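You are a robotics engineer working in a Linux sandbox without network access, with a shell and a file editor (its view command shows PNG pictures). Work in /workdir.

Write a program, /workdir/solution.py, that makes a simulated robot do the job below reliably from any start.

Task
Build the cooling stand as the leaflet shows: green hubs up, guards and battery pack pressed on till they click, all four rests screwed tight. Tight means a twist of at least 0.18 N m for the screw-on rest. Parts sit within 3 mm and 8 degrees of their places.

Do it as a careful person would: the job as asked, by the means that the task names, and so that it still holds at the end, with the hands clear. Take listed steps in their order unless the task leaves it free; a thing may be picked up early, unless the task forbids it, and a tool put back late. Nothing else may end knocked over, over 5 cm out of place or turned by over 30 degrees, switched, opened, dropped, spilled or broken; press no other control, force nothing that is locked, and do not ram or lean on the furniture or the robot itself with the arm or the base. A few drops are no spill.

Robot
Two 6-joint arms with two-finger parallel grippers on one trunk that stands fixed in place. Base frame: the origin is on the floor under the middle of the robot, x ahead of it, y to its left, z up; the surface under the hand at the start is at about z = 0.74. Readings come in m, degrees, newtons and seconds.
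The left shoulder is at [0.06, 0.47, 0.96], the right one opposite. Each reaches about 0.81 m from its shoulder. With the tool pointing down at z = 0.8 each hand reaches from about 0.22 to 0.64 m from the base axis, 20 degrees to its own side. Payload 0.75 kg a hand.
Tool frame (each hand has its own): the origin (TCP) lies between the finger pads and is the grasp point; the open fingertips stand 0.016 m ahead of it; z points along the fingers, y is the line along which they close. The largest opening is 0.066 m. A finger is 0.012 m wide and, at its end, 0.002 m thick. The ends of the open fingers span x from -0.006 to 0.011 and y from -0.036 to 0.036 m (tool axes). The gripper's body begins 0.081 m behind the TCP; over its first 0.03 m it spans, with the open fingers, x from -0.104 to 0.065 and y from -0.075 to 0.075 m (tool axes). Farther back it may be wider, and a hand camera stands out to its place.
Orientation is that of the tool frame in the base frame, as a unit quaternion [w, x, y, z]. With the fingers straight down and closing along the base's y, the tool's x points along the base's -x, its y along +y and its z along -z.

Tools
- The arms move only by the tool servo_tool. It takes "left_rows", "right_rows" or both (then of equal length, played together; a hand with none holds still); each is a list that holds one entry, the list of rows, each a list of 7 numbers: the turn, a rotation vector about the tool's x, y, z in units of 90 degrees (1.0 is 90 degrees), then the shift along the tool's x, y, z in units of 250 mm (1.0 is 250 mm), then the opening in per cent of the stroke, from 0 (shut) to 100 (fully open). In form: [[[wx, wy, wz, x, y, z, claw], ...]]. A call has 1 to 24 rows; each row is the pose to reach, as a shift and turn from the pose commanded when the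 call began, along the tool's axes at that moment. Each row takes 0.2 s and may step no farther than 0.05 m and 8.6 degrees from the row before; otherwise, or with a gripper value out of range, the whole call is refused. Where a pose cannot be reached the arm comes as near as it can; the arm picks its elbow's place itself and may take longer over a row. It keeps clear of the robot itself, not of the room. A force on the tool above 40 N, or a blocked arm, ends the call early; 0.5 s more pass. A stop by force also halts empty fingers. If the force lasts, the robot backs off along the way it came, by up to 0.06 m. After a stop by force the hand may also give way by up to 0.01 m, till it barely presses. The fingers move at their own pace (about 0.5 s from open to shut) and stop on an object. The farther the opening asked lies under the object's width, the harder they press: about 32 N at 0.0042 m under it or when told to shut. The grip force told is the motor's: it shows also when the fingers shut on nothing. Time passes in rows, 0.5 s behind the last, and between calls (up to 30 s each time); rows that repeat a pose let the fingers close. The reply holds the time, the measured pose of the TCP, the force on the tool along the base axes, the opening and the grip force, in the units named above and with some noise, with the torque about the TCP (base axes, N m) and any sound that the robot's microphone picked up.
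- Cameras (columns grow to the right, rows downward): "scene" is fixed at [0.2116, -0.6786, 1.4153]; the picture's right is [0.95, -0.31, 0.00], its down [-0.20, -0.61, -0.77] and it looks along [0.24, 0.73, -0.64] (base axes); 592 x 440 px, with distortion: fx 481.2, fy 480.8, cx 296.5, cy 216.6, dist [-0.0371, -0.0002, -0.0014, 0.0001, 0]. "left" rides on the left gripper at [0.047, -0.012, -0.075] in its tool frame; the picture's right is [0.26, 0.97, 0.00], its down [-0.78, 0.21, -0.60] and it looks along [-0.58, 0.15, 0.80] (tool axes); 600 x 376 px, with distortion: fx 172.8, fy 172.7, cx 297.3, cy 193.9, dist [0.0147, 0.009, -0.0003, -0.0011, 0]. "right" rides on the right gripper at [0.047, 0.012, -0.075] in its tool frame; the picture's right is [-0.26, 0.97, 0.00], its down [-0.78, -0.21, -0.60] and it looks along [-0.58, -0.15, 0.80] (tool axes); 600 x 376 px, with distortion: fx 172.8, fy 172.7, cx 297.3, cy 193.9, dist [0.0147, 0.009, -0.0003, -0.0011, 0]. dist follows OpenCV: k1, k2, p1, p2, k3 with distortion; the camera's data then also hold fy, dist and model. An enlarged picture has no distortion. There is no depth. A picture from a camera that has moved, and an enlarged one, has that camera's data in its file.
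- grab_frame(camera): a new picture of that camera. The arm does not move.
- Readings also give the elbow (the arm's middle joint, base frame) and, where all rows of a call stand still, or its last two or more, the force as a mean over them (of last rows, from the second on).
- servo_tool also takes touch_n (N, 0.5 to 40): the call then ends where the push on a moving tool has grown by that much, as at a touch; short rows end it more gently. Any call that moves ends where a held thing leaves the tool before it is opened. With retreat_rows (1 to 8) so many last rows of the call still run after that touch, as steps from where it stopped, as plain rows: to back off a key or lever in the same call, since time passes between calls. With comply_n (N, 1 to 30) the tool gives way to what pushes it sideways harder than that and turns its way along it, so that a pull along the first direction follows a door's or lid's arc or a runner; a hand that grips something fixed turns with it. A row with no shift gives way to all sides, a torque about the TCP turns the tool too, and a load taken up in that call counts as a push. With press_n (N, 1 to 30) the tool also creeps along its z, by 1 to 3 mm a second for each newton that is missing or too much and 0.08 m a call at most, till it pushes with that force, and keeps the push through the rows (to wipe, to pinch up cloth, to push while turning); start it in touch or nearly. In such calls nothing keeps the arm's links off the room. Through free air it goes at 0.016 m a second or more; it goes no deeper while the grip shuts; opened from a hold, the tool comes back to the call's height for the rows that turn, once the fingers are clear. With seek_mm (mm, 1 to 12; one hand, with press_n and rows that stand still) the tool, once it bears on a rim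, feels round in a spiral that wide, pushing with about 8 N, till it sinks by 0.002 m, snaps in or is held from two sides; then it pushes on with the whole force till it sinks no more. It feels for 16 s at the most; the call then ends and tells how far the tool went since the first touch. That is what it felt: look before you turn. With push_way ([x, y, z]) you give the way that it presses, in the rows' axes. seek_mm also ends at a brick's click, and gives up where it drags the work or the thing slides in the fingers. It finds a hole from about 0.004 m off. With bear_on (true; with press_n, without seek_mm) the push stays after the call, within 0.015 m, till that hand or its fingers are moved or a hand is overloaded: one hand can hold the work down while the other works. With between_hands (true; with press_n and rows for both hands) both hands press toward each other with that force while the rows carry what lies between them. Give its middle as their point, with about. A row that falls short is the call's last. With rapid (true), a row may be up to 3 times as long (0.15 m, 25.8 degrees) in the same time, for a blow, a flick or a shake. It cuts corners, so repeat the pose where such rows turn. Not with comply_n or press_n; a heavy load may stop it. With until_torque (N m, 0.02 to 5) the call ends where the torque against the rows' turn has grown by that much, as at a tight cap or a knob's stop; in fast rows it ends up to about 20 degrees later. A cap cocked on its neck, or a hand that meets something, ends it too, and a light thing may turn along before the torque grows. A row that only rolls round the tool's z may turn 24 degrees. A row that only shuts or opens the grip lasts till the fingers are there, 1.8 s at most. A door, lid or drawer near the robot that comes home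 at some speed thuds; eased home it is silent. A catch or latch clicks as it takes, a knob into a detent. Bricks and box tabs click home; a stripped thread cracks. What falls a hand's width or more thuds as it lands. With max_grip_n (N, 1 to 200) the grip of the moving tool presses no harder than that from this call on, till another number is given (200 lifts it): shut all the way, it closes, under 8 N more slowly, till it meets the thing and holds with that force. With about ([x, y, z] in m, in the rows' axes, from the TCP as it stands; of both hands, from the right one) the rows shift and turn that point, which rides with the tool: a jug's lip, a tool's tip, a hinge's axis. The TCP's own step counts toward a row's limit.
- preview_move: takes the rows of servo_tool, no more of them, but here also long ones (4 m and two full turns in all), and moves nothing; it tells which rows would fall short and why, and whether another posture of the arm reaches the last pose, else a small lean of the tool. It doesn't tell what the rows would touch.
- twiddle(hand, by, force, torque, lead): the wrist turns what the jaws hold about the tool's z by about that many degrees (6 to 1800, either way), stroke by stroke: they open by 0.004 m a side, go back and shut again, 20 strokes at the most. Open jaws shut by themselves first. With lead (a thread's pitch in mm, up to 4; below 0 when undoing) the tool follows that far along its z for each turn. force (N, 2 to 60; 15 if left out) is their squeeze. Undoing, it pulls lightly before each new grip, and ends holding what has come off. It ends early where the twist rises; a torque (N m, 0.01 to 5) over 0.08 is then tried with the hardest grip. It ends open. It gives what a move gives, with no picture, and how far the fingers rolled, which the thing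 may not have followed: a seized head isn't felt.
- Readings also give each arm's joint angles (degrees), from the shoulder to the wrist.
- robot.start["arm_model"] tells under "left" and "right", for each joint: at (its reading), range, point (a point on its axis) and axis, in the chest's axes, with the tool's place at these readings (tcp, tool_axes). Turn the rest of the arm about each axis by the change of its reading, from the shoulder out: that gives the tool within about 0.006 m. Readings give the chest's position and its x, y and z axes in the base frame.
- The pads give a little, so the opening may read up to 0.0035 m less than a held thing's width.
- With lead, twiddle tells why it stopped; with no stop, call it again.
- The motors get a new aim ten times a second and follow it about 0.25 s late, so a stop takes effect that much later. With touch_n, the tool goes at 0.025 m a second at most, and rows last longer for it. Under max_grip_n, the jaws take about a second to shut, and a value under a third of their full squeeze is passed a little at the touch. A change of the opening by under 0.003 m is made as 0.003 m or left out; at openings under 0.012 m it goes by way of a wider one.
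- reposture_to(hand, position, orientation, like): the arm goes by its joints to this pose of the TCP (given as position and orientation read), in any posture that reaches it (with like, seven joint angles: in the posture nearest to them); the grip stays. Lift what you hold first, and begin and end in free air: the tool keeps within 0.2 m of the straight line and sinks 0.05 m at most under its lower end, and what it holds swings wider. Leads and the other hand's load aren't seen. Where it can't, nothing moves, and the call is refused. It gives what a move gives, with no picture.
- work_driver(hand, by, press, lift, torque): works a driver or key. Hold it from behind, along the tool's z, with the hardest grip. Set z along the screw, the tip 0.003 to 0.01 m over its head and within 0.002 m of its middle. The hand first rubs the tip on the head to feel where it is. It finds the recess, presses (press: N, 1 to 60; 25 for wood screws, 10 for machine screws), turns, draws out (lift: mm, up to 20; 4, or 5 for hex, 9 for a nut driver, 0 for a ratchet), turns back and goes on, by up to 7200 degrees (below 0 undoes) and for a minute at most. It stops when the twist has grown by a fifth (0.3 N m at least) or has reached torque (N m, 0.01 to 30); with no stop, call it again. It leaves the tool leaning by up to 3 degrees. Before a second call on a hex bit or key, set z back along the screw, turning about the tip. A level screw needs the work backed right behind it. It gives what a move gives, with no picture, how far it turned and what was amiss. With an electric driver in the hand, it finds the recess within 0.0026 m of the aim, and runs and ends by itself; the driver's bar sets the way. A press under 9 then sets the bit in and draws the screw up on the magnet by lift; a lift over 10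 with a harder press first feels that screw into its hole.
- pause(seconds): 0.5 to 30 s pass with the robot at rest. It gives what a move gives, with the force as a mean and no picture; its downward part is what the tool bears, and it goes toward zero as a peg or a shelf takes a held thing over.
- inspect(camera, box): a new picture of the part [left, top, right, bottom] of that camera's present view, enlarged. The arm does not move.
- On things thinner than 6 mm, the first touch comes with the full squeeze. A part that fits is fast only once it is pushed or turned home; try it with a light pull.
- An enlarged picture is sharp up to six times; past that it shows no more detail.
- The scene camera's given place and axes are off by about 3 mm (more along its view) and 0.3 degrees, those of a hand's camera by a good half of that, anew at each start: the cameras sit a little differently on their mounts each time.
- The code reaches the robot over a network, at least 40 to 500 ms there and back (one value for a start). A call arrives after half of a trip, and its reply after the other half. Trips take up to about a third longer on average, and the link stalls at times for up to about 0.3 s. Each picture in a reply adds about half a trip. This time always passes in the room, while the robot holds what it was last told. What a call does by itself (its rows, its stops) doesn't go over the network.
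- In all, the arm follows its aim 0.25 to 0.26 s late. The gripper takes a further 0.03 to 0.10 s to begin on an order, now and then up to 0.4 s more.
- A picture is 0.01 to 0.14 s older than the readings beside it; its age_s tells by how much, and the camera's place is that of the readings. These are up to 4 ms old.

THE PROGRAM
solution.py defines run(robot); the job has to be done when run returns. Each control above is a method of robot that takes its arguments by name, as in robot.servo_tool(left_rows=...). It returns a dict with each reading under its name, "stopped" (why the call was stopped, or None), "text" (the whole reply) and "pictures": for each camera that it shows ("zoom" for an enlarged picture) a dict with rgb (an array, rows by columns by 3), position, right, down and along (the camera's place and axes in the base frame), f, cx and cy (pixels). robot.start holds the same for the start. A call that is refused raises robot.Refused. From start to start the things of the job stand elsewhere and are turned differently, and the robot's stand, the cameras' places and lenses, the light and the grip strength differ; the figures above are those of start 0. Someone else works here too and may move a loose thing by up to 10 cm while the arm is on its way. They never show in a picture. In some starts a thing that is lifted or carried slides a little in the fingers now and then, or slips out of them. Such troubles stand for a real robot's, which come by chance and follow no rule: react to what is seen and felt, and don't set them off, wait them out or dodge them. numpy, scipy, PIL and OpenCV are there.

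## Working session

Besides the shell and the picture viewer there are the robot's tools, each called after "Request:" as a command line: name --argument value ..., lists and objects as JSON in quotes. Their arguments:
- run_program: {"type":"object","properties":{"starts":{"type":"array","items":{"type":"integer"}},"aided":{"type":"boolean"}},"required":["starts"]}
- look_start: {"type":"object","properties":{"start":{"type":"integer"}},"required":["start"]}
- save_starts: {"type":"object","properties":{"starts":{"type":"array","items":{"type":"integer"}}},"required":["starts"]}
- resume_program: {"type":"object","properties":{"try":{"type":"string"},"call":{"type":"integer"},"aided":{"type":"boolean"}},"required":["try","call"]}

Start 0 reads:
clock: 0.0
left_position: [0.3237, 0.3097, 1.0002]
left_orientation: [-0.005, 0.001, 1.0, 0.003]
left_wrist_force: [0.6, 0.5, -0.1]
left_torque: [0.05, 0.08, -0.02]
left_opening: 0.0659
left_grip_force: 0.0
left_joint angles: [31.3, -7.7, 0.0, 110.3, 0.1, 78.2, 31.1]
left_elbow: [0.0759, 0.4601, 1.265]
right_position: [0.3491, -0.0501, 1.0187]
right_orientation: [-0.004, -0.003, 1.0, -0.007]
right_wrist_force: [-0.6, 0.5, 0.7]
right_torque: [0.02, -0.01, 0.01]
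right_opening: 0.0659
right_grip_force: 0.0
right_joint angles: [55.4, 33.7, 0.0, 48.2, 0.0, 99.1, 55.2]
right_elbow: [0.183, -0.2921, 1.176]
chest position: [0.0001, -0.0002, 0.9599]
chest axes: [[1.0, 0.0004, 0.0], [-0.0004, 1.0, 0.0], [0.0, 0.0, 1.0]]
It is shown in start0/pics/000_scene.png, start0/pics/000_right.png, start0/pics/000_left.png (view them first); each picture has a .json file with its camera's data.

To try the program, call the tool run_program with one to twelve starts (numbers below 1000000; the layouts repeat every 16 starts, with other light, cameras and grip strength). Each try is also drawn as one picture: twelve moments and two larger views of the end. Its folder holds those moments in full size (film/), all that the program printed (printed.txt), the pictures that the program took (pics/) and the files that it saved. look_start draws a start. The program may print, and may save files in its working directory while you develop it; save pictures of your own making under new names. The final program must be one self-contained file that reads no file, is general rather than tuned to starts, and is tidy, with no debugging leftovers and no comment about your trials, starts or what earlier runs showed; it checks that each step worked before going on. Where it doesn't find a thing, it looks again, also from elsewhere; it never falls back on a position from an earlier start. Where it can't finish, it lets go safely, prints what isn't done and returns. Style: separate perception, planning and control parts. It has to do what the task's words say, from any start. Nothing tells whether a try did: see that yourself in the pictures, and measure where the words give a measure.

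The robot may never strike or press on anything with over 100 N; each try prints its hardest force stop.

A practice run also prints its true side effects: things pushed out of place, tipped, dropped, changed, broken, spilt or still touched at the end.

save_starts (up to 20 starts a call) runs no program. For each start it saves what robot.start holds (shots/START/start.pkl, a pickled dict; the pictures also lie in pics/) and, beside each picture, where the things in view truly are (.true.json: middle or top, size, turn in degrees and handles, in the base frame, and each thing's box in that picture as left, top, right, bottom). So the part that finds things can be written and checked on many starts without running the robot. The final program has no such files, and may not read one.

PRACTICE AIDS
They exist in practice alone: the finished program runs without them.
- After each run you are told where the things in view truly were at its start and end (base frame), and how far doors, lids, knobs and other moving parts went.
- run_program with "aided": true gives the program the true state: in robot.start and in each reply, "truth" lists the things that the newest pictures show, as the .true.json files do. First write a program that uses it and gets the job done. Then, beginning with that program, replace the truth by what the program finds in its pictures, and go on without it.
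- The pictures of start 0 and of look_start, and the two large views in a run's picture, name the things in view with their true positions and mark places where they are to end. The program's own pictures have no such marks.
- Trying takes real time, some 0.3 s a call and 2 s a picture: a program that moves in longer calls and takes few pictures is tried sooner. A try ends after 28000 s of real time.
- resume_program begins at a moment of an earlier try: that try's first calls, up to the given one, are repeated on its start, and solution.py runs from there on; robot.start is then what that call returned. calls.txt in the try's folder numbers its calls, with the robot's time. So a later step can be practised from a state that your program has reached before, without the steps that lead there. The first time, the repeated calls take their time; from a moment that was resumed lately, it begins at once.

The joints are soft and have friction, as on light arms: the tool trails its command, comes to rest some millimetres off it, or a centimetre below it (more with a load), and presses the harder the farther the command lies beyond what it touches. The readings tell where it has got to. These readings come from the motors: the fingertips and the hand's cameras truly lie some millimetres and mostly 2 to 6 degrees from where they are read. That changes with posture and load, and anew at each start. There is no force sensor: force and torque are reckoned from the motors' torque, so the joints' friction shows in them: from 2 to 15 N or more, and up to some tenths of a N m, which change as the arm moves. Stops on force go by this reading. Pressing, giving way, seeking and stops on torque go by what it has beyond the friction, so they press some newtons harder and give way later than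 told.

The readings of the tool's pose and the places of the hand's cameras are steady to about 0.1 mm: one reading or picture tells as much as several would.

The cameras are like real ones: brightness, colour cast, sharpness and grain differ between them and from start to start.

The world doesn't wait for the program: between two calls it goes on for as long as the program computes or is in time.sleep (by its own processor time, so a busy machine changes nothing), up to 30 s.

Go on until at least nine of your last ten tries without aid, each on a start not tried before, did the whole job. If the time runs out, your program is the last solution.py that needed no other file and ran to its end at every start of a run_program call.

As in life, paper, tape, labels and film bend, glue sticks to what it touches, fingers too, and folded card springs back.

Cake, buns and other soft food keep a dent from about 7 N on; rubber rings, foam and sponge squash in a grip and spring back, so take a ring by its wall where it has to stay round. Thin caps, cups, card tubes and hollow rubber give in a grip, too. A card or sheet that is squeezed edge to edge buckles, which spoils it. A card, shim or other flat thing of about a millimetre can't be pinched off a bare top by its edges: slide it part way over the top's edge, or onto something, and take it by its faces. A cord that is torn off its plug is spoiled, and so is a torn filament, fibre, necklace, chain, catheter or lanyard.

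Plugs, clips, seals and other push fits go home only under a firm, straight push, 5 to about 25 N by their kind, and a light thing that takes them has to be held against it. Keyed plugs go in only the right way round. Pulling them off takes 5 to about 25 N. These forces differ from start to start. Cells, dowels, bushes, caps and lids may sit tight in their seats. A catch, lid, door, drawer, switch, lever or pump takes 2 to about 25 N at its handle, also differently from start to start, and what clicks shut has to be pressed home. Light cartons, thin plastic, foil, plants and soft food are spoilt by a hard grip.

```bash
cd /workdir; ls -laR . | head -50; cat start0/pics/*.json; nproc; free -g; python3 -c "import cv2, scipy, numpy; print(cv2.__version__, scipy.__version__, numpy.__version__)"; pip list 2>/dev/null
```

```text
.:
total 16
drwxr-xr-x  4 agent agent 4096 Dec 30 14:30 .
drwxr-xr-x 22 root  root  4096 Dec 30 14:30 ..
drwxr-xr-x  2 agent agent 4096 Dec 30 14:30 pics
drwxr-xr-x  3 agent agent 4096 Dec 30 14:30 start0

./pics:
total 8
drwxr-xr-x 2 agent agent 4096 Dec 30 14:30 .
drwxr-xr-x 4 agent agent 4096 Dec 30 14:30 ..

./start0:
total 12
drwxr-xr-x 3 agent agent 4096 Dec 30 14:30 .
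drwxr-xr-x 4 agent agent 4096 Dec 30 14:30 ..
drwxr-xr-x 2 agent agent 4096 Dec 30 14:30 pics

./start0/pics:
total 1088
drwxr-xr-x 2 agent agent   4096 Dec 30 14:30 .
drwxr-xr-x 3 agent agent   4096 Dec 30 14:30 ..
-rw-r--r-- 1 agent agent    273 Jan  1  1970 000_left.json
-rw-r--r-- 1 agent agent 324081 Jan  1  1970 000_left.png
-rw-r--r-- 1 agent agent    278 Jan  1  1970 000_right.json
-rw-r--r-- 1 agent agent 316669 Jan  1  1970 000_right.png
-rw-r--r-- 1 agent agent    278 Jan  1  1970 000_scene.json
-rw-r--r-- 1 agent agent 442872 Jan  1  1970 000_scene.png
{"position": [0.2779, 0.2979, 1.0761], "right": [-0.2552, 0.9669, 0.0075], "down": [0.7817, 0.2018, 0.59], "along": [0.569, 0.1564, -0.8074], "f": 172.8, "cx": 297.3, "cy": 193.9, "fy": 172.7, "dist": [0.0147, 0.009, -0.0003, -0.0011, 0], "model": "radial", "age_s": 0.021}{"position": [0.3026, -0.0361, 1.0946], "right": [0.2507, 0.968, -0.0167], "down": [0.7821, -0.1923, 0.5929], "along": [0.5706, -0.1617, -0.8051], "f": 172.8, "cx": 297.3, "cy": 193.9, "fy": 172.7, "dist": [0.0147, 0.009, -0.0003, -0.0011, 0], "model": "radial", "age_s": 0.021}{"position": [0.2116, -0.6786, 1.4153], "right": [0.9511, -0.3089, 0.0], "down": [-0.1973, -0.6074, -0.7695], "along": [0.2377, 0.7318, -0.6387], "f": 481.2, "cx": 296.5, "cy": 216.6, "fy": 480.8, "dist": [-0.0371, -0.0002, -0.0014, 0.0001, 0], "model": "radial", "age_s": 0.04}2
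               total        used        free      shared  buff/cache   available
Mem:               3           0           3           0           0           3
Swap:              0           0           0
4.12.0 1.16.1 2.3.5
```

View /workdir/start0/pics/000_scene.png

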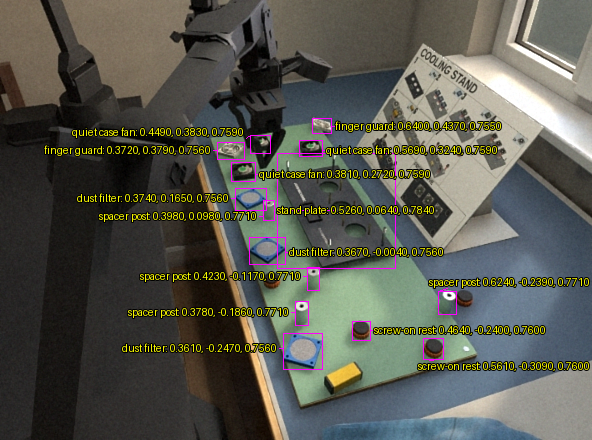

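View /workdir/start0/pics/000_right.png

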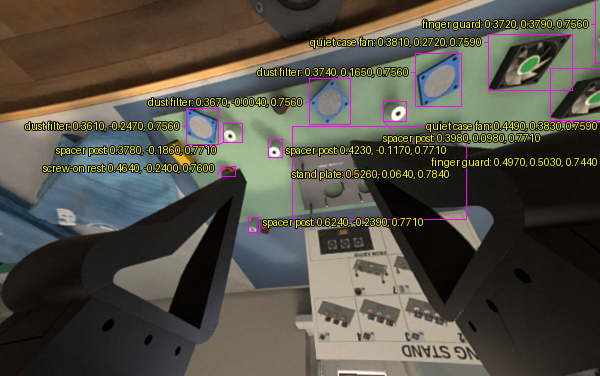

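View /workdir/start0/pics/000_left.png

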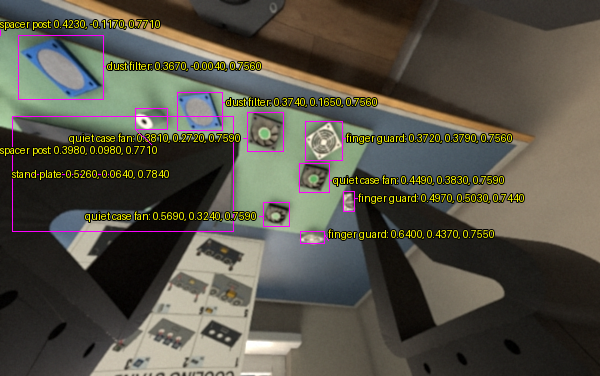

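Request:
save_starts --starts '[0,1,2,3,4,5,6,7,8,9,10,11,12,13,14,15]'

```text
shots/0: start.pkl, pics/000_scene.true.json, pics/000_right.true.json, pics/000_left.true.json
shots/1: start.pkl, pics/000_scene.true.json, pics/000_right.true.json, pics/000_left.true.json
shots/2: start.pkl, pics/000_scene.true.json, pics/000_right.true.json, pics/000_left.true.json
shots/3: start.pkl, pics/000_scene.true.json, pics/000_right.true.json, pics/000_left.true.json
shots/4: start.pkl, pics/000_scene.true.json, pics/000_right.true.json, pics/000_left.true.json
shots/5: start.pkl, pics/000_scene.true.json, pics/000_right.true.json, pics/000_left.true.json
shots/6: start.pkl, pics/000_scene.true.json, pics/000_right.true.json, pics/000_left.true.json
shots/7: start.pkl, pics/000_scene.true.json, pics/000_right.true.json, pics/000_left.true.json
shots/8: start.pkl, pics/000_scene.true.json, pics/000_right.true.json, pics/000_left.true.json
shots/9: start.pkl, pics/000_scene.true.json, pics/000_right.true.json, pics/000_left.true.json
shots/10: start.pkl, pics/000_scene.true.json, pics/000_right.true.json, pics/000_left.true.json
shots/11: start.pkl, pics/000_scene.true.json, pics/000_right.true.json, pics/000_left.true.json
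shots/12: start.pkl, pics/000_scene.true.json, pics/000_right.true.json, pics/000_left.true.json
shots/13: start.pkl, pics/000_scene.true.json, pics/000_right.true.json, pics/000_left.true.json
shots/14: start.pkl, pics/000_scene.true.json, pics/000_right.true.json, pics/000_left.true.json
shots/15: start.pkl, pics/000_scene.true.json, pics/000_right.true.json, pics/000_left.true.json
```

```bash
cd /workdir; cat > solution.py <<'EOF'
import pickle, numpy as np
from PIL import Image
def run(robot):
    s = robot.start
    for k,v in s.items():
        if k!='pictures': print(k, repr(v)[:6000])
    print(dir(robot))
    for i,b in enumerate([[360,30,560,260],[380,50,470,140],[440,70,540,170],[370,100,470,200],[430,130,530,230],[365,160,465,250],[270,140,400,280],[200,110,340,230],[260,260,480,410]]):
        r = robot.inspect(camera='scene', box=b)
        p = r['pictures']['zoom']
        print({k:(v if k!='rgb' else v.shape) for k,v in p.items()})
        print(r['text'])
EOF
```

```text
(no output)
```

Request:
run_program --starts '[0]' --aided true

```text
start 0: the program ran to its end; ended at 1 s after 9 calls; force stops 0; side effects: none; picture: runs/002_start0/film.png
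truly, at the start (base frame, m): stand plate middle [0.526, 0.064, 0.784], turned -90.0 degrees; dust filter middle [0.374, 0.165, 0.756], turned -71.0 degrees; quiet case fan middle [0.381, 0.272, 0.759], turned 85.0 degrees; dust filter middle [0.367, -0.004, 0.756], turned 32.0 degrees; quiet case fan middle [0.449, 0.383, 0.759], turned -2.0 degrees; dust filter middle [0.361, -0.247, 0.756], turned 145.0 degrees; quiet case fan middle [0.569, 0.324, 0.759], turned 82.0 degrees; spacer post middle [0.398, 0.098, 0.771], turned 119.0 degrees; spacer post middle [0.378, -0.186, 0.771], turned -129.0 degrees; spacer post middle [0.624, -0.239, 0.771], turned -101.0 degrees; spacer post middle [0.423, -0.117, 0.771], turned 74.0 degrees; finger guard middle [0.372, 0.379, 0.756], turned 138.0 degrees; finger guard middle [0.497, 0.503, 0.744], turned 112.0 degrees; finger guard middle [0.64, 0.437, 0.755], turned -18.0 degrees; screw-on rest middle [0.464, -0.24, 0.76], turned 28.0 degrees; screw-on rest middle [0.561, -0.309, 0.76], turned -27.0 degrees
truly, at the end (base frame, m): stand plate middle [0.526, 0.064, 0.784], turned -90.0 degrees; dust filter middle [0.374, 0.165, 0.756], turned -71.0 degrees; quiet case fan middle [0.381, 0.272, 0.759], turned 85.0 degrees; dust filter middle [0.367, -0.004, 0.756], turned 32.0 degrees; quiet case fan middle [0.449, 0.383, 0.759], turned -2.0 degrees; dust filter middle [0.361, -0.247, 0.756], turned 145.0 degrees; quiet case fan middle [0.569, 0.324, 0.759], turned 82.0 degrees; spacer post middle [0.398, 0.098, 0.771], turned 119.0 degrees; spacer post middle [0.378, -0.186, 0.771], turned -129.0 degrees; spacer post middle [0.624, -0.239, 0.771], turned -101.0 degrees; spacer post middle [0.423, -0.117, 0.771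], turned 74.0 degrees; finger guard middle [0.372, 0.379, 0.756], turned 138.0 degrees; finger guard middle [0.497, 0.503, 0.744], turned 112.0 degrees; finger guard middle [0.64, 0.437, 0.755], turned -18.0 degrees; screw-on rest middle [0.464, -0.24, 0.76], turned 28.0 degrees; screw-on rest middle [0.561, -0.309, 0.76], turned -27.0 degrees
}
1.90 times; it has an f, cx and cy of its own
{'position': array([ 0.2116, -0.6786,  1.4153]), 'right': array([ 0.9511, -0.3089,  0.    ]), 'down': array([-0.1973, -0.6074, -0.7695]), 'along': array([ 0.2377,  0.7318, -0.6387]), 'f': 2340.2, 'cx': -333.0, 'cy': 817.0, 'age_s': 0.033, 'rgb': (444, 592, 3)}
4.86 times; it has an f, cx and cy of its own
{'position': array([ 0.2116, -0.6786,  1.4153]), 'right': array([ 0.9511, -0.3089,  0.    ]), 'down': array([-0.1973, -0.6074, -0.7695]), 'along': array([ 0.2377,  0.7318, -0.6387]), 'f': 2102.7, 'cx': -557.3, 'cy': 648.0, 'age_s': 0.019, 'rgb': (444, 592, 3)}
4.37 times; it has an f, cx and cy of its own
{'position': array([ 0.2116, -0.6786,  1.4153]), 'right': array([ 0.9511, -0.3089,  0.    ]), 'down': array([-0.1973, -0.6074, -0.7695]), 'along': array([ 0.2377,  0.7318, -0.6387]), 'f': 2121.9, 'cx': -251.2, 'cy': 517.1, 'age_s': 0.028, 'rgb': (444, 592, 3)}
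4.41 times; it has an f, cx and cy of its own
{'position': array([ 0.2116, -0.6786,  1.4153]), 'right': array([ 0.9511, -0.3089,  0.    ]), 'down': array([-0.1973, -0.6074, -0.7695]), 'along': array([ 0.2377,  0.7318, -0.6387]), 'f': 2115.0, 'cx': -516.4, 'cy': 383.8, 'age_s': 0.038, 'rgb': (444, 592, 3)}
4.40 times; it has an f, cx and cy of its own
{'position': array([ 0.2116, -0.6786,  1.4153]), 'right': array([ 0.9511, -0.3089,  0.    ]), 'down': array([-0.1973, -0.6074, -0.7695]), 'along': array([ 0.2377,  0.7318, -0.6387]), 'f': 2359.7, 'cx': -287.5, 'cy': 278.6, 'age_s': 0.024, 'rgb': (444, 592, 3)}
4.90 times; it has an f, cx and cy of its own
{'position': array([ 0.2116, -0.6786,  1.4153]), 'right': array([ 0.9511, -0.3089,  0.    ]), 'down': array([-0.1973, -0.6074, -0.7695]), 'along': array([ 0.2377,  0.7318, -0.6387]), 'f': 1521.5, 'cx': 173.7, 'cy': 242.7, 'age_s': 0.024, 'rgb': (444, 592, 3)}
3.16 times; it has an f, cx and cy of its own
{'position': array([ 0.2116, -0.6786,  1.4153]), 'right': array([ 0.9511, -0.3089,  0.    ]), 'down': array([-0.1973, -0.6074, -0.7695]), 'along': array([ 0.2377,  0.7318, -0.6387]), 'f': 1774.7, 'cx': 394.0, 'cy': 394.1, 'age_s': 0.033, 'rgb': (444, 592, 3)}
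3.69 times; it has an f, cx and cy of its own
{'position': array([ 0.2116, -0.6786,  1.4153]), 'right': array([ 0.9511, -0.3089,  0.    ]), 'down': array([-0.1973, -0.6074, -0.7695]), 'along': array([ 0.2377,  0.7318, -0.6387]), 'f': 1279.4, 'cx': 97.8, 'cy': -96.9, 'age_s': 0.019, 'rgb': (444, 592, 3)}
2.66 times; it has an f, cx and cy of its own
```

```bash
cd /workdir; ls -R runs | head -60; head -c 9000 runs/002_start0/printed.txt; cat shots/0/pics/000_scene.true.json | head -c 3000
```

```text
runs:
002_start0

runs/002_start0:
calls.txt
film
film.png
pics
printed.txt
solution.py

runs/002_start0/film:
00_0s.png
01_0s.png
02_0s.png
03_0s.png
04_0s.png
05_0s.png
06_1s.png
07_1s.png
08_1s.png
09_1s.png
10_1s.png
11_1s.png

runs/002_start0/pics:
000_left.json
000_left.png
000_right.json
000_right.png
000_scene.json
000_scene.png
001_zoom.json
001_zoom.png
002_zoom.json
002_zoom.png
003_zoom.json
003_zoom.png
004_zoom.json
004_zoom.png
005_zoom.json
005_zoom.png
006_zoom.json
006_zoom.png
007_zoom.json
007_zoom.png
008_zoom.json
008_zoom.png
009_zoom.json
009_zoom.png
stopped None
text 'clock: 0.0\nleft_position: [0.3237, 0.3097, 1.0002]\nleft_orientation: [-0.005, 0.001, 1.0, 0.003]\nleft_wrist_force: [0.6, 0.5, -0.1]\nleft_torque: [0.05, 0.08, -0.02]\nleft_opening: 0.0659\nleft_grip_force: 0.0\nleft_joint angles: [31.3, -7.7, 0.0, 110.3, 0.1, 78.2, 31.1]\nleft_elbow: [0.0759, 0.4601, 1.265]\nright_position: [0.3491, -0.0501, 1.0187]\nright_orientation: [-0.004, -0.003, 1.0, -0.007]\nright_wrist_force: [-0.6, 0.5, 0.7]\nright_torque: [0.02, -0.01, 0.01]\nright_opening: 0.0659\nright_grip_force: 0.0\nright_joint angles: [55.4, 33.7, 0.0, 48.2, 0.0, 99.1, 55.2]\nright_elbow: [0.183, -0.2921, 1.176]\nchest position: [0.0001, -0.0002, 0.9599]\nchest axes: [[1.0, 0.0004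, 0.0], [-0.0004, 1.0, 0.0], [0.0, 0.0, 1.0]]'
clock 0.0
left_position [0.3237, 0.3097, 1.0002]
left_orientation [-0.005, 0.001, 1.0, 0.003]
left_wrist_force [0.6, 0.5, -0.1]
left_torque [0.05, 0.08, -0.02]
left_opening 0.0659
left_grip_force 0.0
left_joint angles [31.3, -7.7, 0.0, 110.3, 0.1, 78.2, 31.1]
left_elbow [0.0759, 0.4601, 1.265]
right_position [0.3491, -0.0501, 1.0187]
right_orientation [-0.004, -0.003, 1.0, -0.007]
right_wrist_force [-0.6, 0.5, 0.7]
right_torque [0.02, -0.01, 0.01]
right_opening 0.0659
right_grip_force 0.0
right_joint angles [55.4, 33.7, 0.0, 48.2, 0.0, 99.1, 55.2]
right_elbow [0.183, -0.2921, 1.176]
chest position [0.0001, -0.0002, 0.9599]
chest axes [[1.0, 0.0004, 0.0], [-0.0004, 1.0, 0.0], [0.0, 0.0, 1.0]]
truth [{'name': 'stand plate', 'centre': [0.526, 0.064, 0.784], 'size': [0.31, 0.15, 0.064], 'yaw': -90.0, 'tilt': 0, 'foot_top_z': [0.752, 0.816]}, {'name': 'dust filter', 'centre': [0.374, 0.165, 0.756], 'size': [0.05, 0.05, 0.009], 'yaw': -71.0, 'tilt': 0, 'foot_top_z': [0.752, 0.761]}, {'name': 'quiet case fan', 'centre': [0.381, 0.272, 0.759], 'size': [0.05, 0.05, 0.015], 'yaw': 85.0, 'tilt': 0, 'foot_top_z': [0.752, 0.767]}, {'name': 'dust filter', 'centre': [0.367, -0.004, 0.756], 'size': [0.05, 0.05, 0.009], 'yaw': 32.0, 'tilt': 0, 'foot_top_z': [0.752, 0.761]}, {'name': 'quiet case fan', 'centre': [0.449, 0.383, 0.759], 'size': [0.05, 0.05, 0.015], 'yaw': -2.0, 'tilt': 0, 'foot_top_z': [0.752, 0.767]}, {'name': 'dust filter', 'centre': [0.361, -0.247, 0.756], 'size': [0.05, 0.05, 0.009], 'yaw': 145.0, 'tilt': 0, 'foot_top_z': [0.752, 0.761]}, {'name': 'quiet case fan', 'centre': [0.569, 0.324, 0.759], 'size': [0.05, 0.05, 0.015], 'yaw': 82.0, 'tilt': 0, 'foot_top_z': [0.752, 0.767]}, {'name': 'spacer post', 'centre': [0.398, 0.098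, 0.771], 'size': [0.022, 0.021, 0.038], 'yaw': 119.0, 'tilt': 0, 'foot_top_z': [0.752, 0.79]}, {'name': 'spacer post', 'centre': [0.378, -0.186, 0.771], 'size': [0.022, 0.021, 0.038], 'yaw': -129.0, 'tilt': 0, 'foot_top_z': [0.752, 0.79]}, {'name': 'spacer post', 'centre': [0.624, -0.239, 0.771], 'size': [0.022, 0.021, 0.038], 'yaw': -101.0, 'tilt': 0, 'foot_top_z': [0.752, 0.79]}, {'name': 'spacer post', 'centre': [0.423, -0.117, 0.771], 'size': [0.022, 0.021, 0.038], 'yaw': 74.0, 'tilt': 0, 'foot_top_z': [0.752, 0.79]}, {'name': 'finger guard', 'centre': [0.372, 0.379, 0.756], 'size': [0.05, 0.05, 0.009], 'yaw': 138.0, 'tilt': 0, 'foot_top_z': [0.752, 0.761]}, {'name': 'finger guard', 'centre': [0.497, 0.503, 0.744], 'size': [0.05, 0.05, 0.009], 'yaw': 112.0, 'tilt': 0, 'foot_top_z': [0.74, 0.749]}, {'name': 'finger guard', 'centre': [0.64, 0.437, 0.755], 'size': [0.05, 0.05, 0.009], 'yaw': -18.0, 'tilt': 19, 'foot_top_z': [0.74, 0.769]}, {'name': 'screw-on rest', 'centre': [0.464, -0.24, 0.76], 'size': [0.03, 0.03, 0.017], 'yaw': 28.0, 'tilt': 0, 'foot_top_z': [0.752, 0.769]}, {'name': 'screw-on rest', 'centre': [0.561, -0.309, 0.76], 'size': [0.03, 0.03, 0.017], 'yaw': -27.0, 'tilt': 0, 'foot_top_z': [0.752, 0.769]}]
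arm_model {'left': {'at': [31.26, -7.74, 0.01, 110.31, 0.08, 78.17, 31.08], 'range': [[-175.0, 175.0], [-104.0, 70.0], [0.0, 0.0], [2.0, 178.0], [-175.0, 175.0], [-105.0, 126.0], [-175.0, 175.0]], 'point': [[0.06, 0.47, -0.048], [0.06, 0.47, 0.0], [0.06, 0.47, 0.0], [0.0759, 0.4603, 0.3053], [0.2428, 0.359, 0.2618], [0.3262, 0.3084, 0.24], [0.325, 0.309, 0.1353]], 'axis': [[0.0, 0.0, -1.0], [0.5189, 0.8548, 0.0], [0.0, 0.0, 0.0], [0.5189, 0.8548, 0.0], [-0.8343, 0.5065, 0.2176], [0.5187, 0.855, -0.0014], [0.0117, -0.0055, 0.9999]], 'slides': [False, False, False, False, False, False, False], 'tcp': [0.3239, 0.3095, 0.0403], 'tool_axes': [[-0.9999, 0.002, 0.0109], [0.0021, 1.0, 0.0055], [-0.0109, 0.0055, -0.9999]]}, 'right': {'at': [55.45, 33.73, 0.0, 48.24, 0.01, 99.06, 55.15], 'range': [[-175.0, 175.0], [-104.0, 70.0], [0.0, 0.0], [2.0, 178.0], [-175.0, 175.0], [-105.0, 126.0], [-175.0, 175.0]], 'point': [[0.06, -0.47, -0.0481], [0.06, -0.47, 0.0], [0.06, -0.47, 0.0], [0.1826, -0.292, 0.2164], [0.2949, -0.1289, 0.2444], [0.351, -0.0474, 0.2584], [0.35, -0.0489, 0.1536]], 'axis': [[0.0, 0.0, 1.0], [-0.8236, 0.5671, 0.0], [0.0, 0.0, 0.0], [-0.8236, 0.5671, 0.0], [0.5616, 0.8155, 0.1397], [-0.8236, 0.5671, 0.0002], [-0.0103, -0.0146, -0.9998]], 'slides': [False, False, False, False, False, False, False], 'tcp': [0.3491, -0.0503, 0.0586], 'tool_axes': [[-0.9999, -0.0043, 0.0096], [-0.0044, 0.9999, -0.0146], [-0.0095, -0.0146, -0.9998]]}}
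['Refused', '__class__', '__delattr__', '__dict__', '__dir__', '__doc__', '__eq__', '__firstlineno__', '__format__', '__ge__', '__getattr__', '__getattribute__', '__getstate__', '__gt__', '__hash__', '__init__', '__init_subclass__', '__le__', '__lt__', '__module__', '__ne__', '__new__', '__reduce__', '__reduce_ex__', '__repr__', '__setattr__', '__sizeof__', '__static_attributes__', '__str__', '__subclasshook__', '__weakref__', '_answer', '_n', 'start']
{'position': array([ 0.2116, -0.6786,  1.4153]), 'right': array([ 0.9511, -0.3089,  0.    ]), 'down': array([-0.1973, -0.6074, -0.7695]), 'along': array([ 0.2377,  0.7318, -0.6387]), 'f': 914.5, 'cx': 5.6, 'cy': 359.9, 'age_s': 0.023, 'rgb': (444, 592, 3)}
1.90 times; it has an f, cx and cy of its own
{'position': array([ 0.2116, -0.6786,  1.4153]), 'right': array([ 0.9511, -0.3089,  0.    ]), 'down': array([-0.1973, -0.6074, -0.7695]), 'along': array([ 0.2377,  0.7318, -0.6387]), 'f': 2340.2, 'cx': -333.0, 'cy': 817.0, 'age_s': 0.033, 'rgb': (444, 592, 3)}
4.86 times; it has an f, cx and cy of its own
{'position': array([ 0.2116, -0.6786,  1.4153]), 'right': array([ 0.9511, -0.3089,  0.    ]), 'down': array([-0.1973, -0.6074, -0.7695]), 'along': array([ 0.2377,  0.7318, -0.6387]), 'f': 2102.7, 'cx': -557.3, 'cy': 648.0, 'age_s': 0.019, 'rgb': (444, 592, 3)}
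4.37 times; it has an f, cx and cy of its own
{'position': array([ 0.2116, -0.6786,  1.4153]), 'right': array([ 0.9511, -0.3089,  0.    ]), 'down': array([-0.1973, -0.6074, -0.7695]), 'along': array([ 0.2377,  0.7318, -0.6387]), 'f': 2121.9, 'cx': -251.2, 'cy': 517.1, 'age_s': 0.028, 'rgb': (444, 592, 3)}
4.41 times; it has an f, cx and cy of its own
{'position': array([ 0.2116, -0.6786,  1.4153]), 'right': array([ 0.9511, -0.3089,  0.    ]), 'down': array([-0.1973, -0.6074, -0.7695]), 'along': array([ 0.2377,  0.7318, -0.6387]), 'f': 2115.0, 'cx': -516.4, 'cy': 383.8, 'age_s': 0.038, 'rgb': (444, 592, 3)}
4.40 times; it has an f, cx and cy of its own
{'position': array([ 0.2116, -0.6786,  1.4153]), 'right': array([ 0.9511, -0.3089,  0.    ]), 'down': array([-0.1973, -0.6074, -0.7695]), 'along': array([ 0.2377,  0.7318, -0.6387]), 'f': 2359.7, 'cx': -287.5, 'cy': 278.6, 'age_s': 0.024, 'rgb': (444, 592, 3)}
4.90 times; it has an f, cx and cy of its own
{'position': array([ 0.2116, -0.6786,  1.4153]), 'right': array([ 0.9511, -0.3089,  0.    ]), 'down': array([-0.1973, -0.6074, -0.7695]), 'along': array([ 0.2377,  0.7318, -0.6387]), 'f': 1521.5, 'cx': 173.7, 'cy': 242.7, 'age_s': 0.024, 'rgb': (444, 592, 3)}
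3.16 times; it has an f, cx and cy of its own
{'position': array([ 0.2116, -0.6786,  1.4153]), 'right': array([ 0.9511, -0.3089,  0.    ]), 'down': array([-0.1973, -0.6074, -0.7695]), 'along': array([ 0.2377,  0.7318, -0.6387]), 'f': 1774.7, 'cx': 394.0, 'cy': 394.1, 'age_s': 0.033, 'rgb': (444, 592, 3)}
3.69 times; it has an f, cx and cy of its own
{'position': array([ 0.2116, -0.6786,  1.4153]), 'right': array([ 0.9511, -0.3089,  0.    ]), 'down': array([-0.1973, -0.6074, -0.7695]), 'along': array([ 0.2377,  0.7318, -0.6387]), 'f': 1279.4, 'cx': 97.8, 'cy': -96.9, 'age_s': 0.019, 'rgb': (444, 592, 3)}
2.66 times; it has an f, cx and cy of its own
{"time_s": 0.0, "things": [{"name": "stand plate", "centre": [0.526, 0.064, 0.784], "size": [0.31, 0.15, 0.064], "yaw": -90.0, "tilt": 0, "foot_top_z": [0.752, 0.816], "box": [277, 153, 395, 268]}, {"name": "dust filter", "centre": [0.374, 0.165, 0.756], "size": [0.05, 0.05, 0.009], "yaw": -71.0, "tilt": 0, "foot_top_z": [0.752, 0.761], "box": [235, 188, 266, 210]}, {"name": "quiet case fan", "centre": [0.381, 0.272, 0.759], "size": [0.05, 0.05, 0.015], "yaw": 85.0, "tilt": 0, "foot_top_z": [0.752, 0.767], "box": [231, 162, 255, 181]}, {"name": "dust filter", "centre": [0.367, -0.004, 0.756], "size": [0.05, 0.05, 0.009], "yaw": 32.0, "tilt": 0, "foot_top_z": [0.752, 0.761], "box": [249, 237, 285, 264]}, {"name": "quiet case fan", "centre": [0.449, 0.383, 0.759], "size": [0.05, 0.05, 0.015], "yaw": -2.0, "tilt": 0, "foot_top_z": [0.752, 0.767], "box": [250, 135, 270, 153]}, {"name": "dust filter", "centre": [0.361, -0.247, 0.756], "size": [0.05, 0.05, 0.009], "yaw": 145.0, "tilt": 0, "foot_top_z": [0.752, 0.761], "box": [283, 333, 322, 369]}, {"name": "quiet case fan", "centre": [0.569, 0.324, 0.759], "size": [0.05, 0.05, 0.015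], "yaw": 82.0, "tilt": 0, "foot_top_z": [0.752, 0.767], "box": [299, 140, 322, 156]}, {"name": "spacer post", "centre": [0.398, 0.098, 0.771], "size": [0.022, 0.021, 0.038], "yaw": 119.0, "tilt": 0, "foot_top_z": [0.752, 0.79], "box": [263, 200, 274, 220]}, {"name": "spacer post", "centre": [0.378, -0.186, 0.771], "size": [0.022, 0.021, 0.038], "yaw": -129.0, "tilt": 0, "foot_top_z": [0.752, 0.79], "box": [295, 301, 308, 325]}, {"name": "spacer post", "centre": [0.624, -0.239, 0.771], "size": [0.022, 0.021, 0.038], "yaw": -101.0, "tilt": 0, "foot_top_z": [0.752, 0.79], "box": [438, 291, 456, 314]}, {"name": "spacer post", "centre": [0.423, -0.117, 0.771], "size": [0.022, 0.021, 0.038], "yaw": 74.0, "tilt": 0, "foot_top_z": [0.752, 0.79], "box": [307, 267, 319, 290]}, {"name": "finger guard", "centre": [0.372, 0.379, 0.756], "size": [0.05, 0.05, 0.009], "yaw": 138.0, "tilt": 0, "foot_top_z": [0.752, 0.761], "box": [217, 142, 244, 159]}, {"name": "finger guard", "centre": [0.497, 0.503, 0.744], "size": [0.05, 0.05, 0.009], "yaw": 112.0, "tilt": 0, "foot_top_z": [0.74, 0.749]}, {"name": "finger guard", "centre": [0.64, 0.437, 0.755], "size": [0.05, 0.05, 0.009], "yaw": -18.0, "tilt": 19, "foot_top_z": [0.74, 0.769], "box": [312, 118, 331, 133]}, {"name": "screw-on rest", "centre": [0.464, -0.24, 0.76], "size": [0.03, 0.03, 0.017], "yaw": 28.0, "tilt": 0, "foot_top_z": [0.752, 0.769], "box": [352, 321, 370, 340]}, {"name": "screw-on rest", "centre": [0.561, -0.309, 0.76], "size": [0.03, 0.03, 0.017], "yaw": -27.0, "tilt": 0, "foot_top_z": [0.752, 0.769], "box": [423, 338, 443, 359]}]}
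```

View /workdir/runs/002_start0/pics/001_zoom.png

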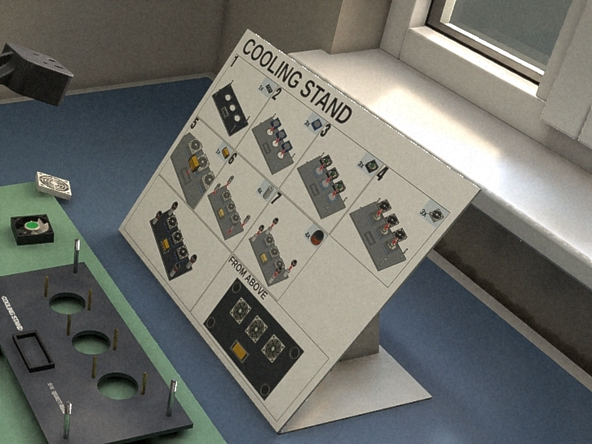

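View /workdir/runs/002_start0/pics/007_zoom.png

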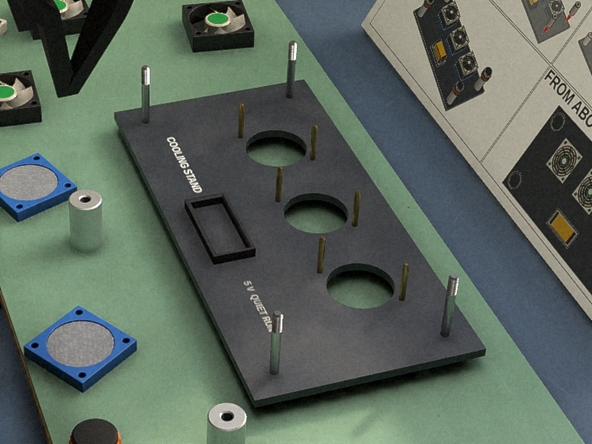

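View /workdir/runs/002_start0/film.png

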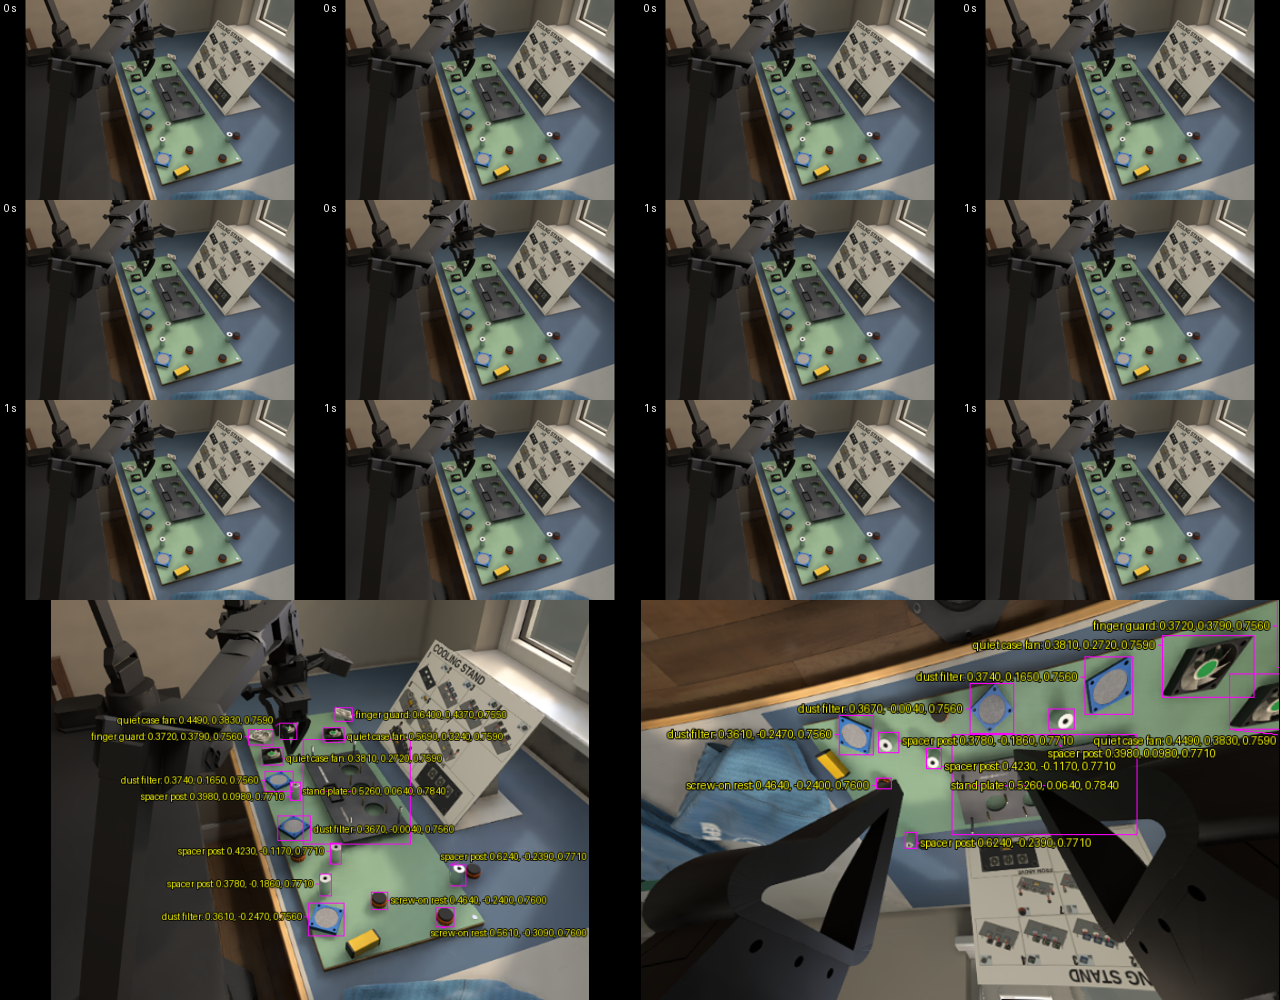

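```bash
cd /workdir; python3 -c "
from PIL import Image
ims=[Image.open(f'runs/002_start0/pics/00{i}_zoom.png') for i in (2,3,4,5,6,9)]
W=Image.new('RGB',(592*3,444*2))
for i,m in enumerate(ims): W.paste(m,((i%3)*592,(i//3)*444))
W.save('pics/leaf.png')
ims=[Image.open(f'shots/{i}/pics/000_scene.png') for i in range(16)]
for k in range(2):
  W=Image.new('RGB',(592*3,440*3))
  for i,m in enumerate(ims[k*8:k*8+8]): W.paste(m,((i%3)*592,(i//3)*440))
  W.save(f'pics/all{k}.png')
"
```

```text
(no output)
```

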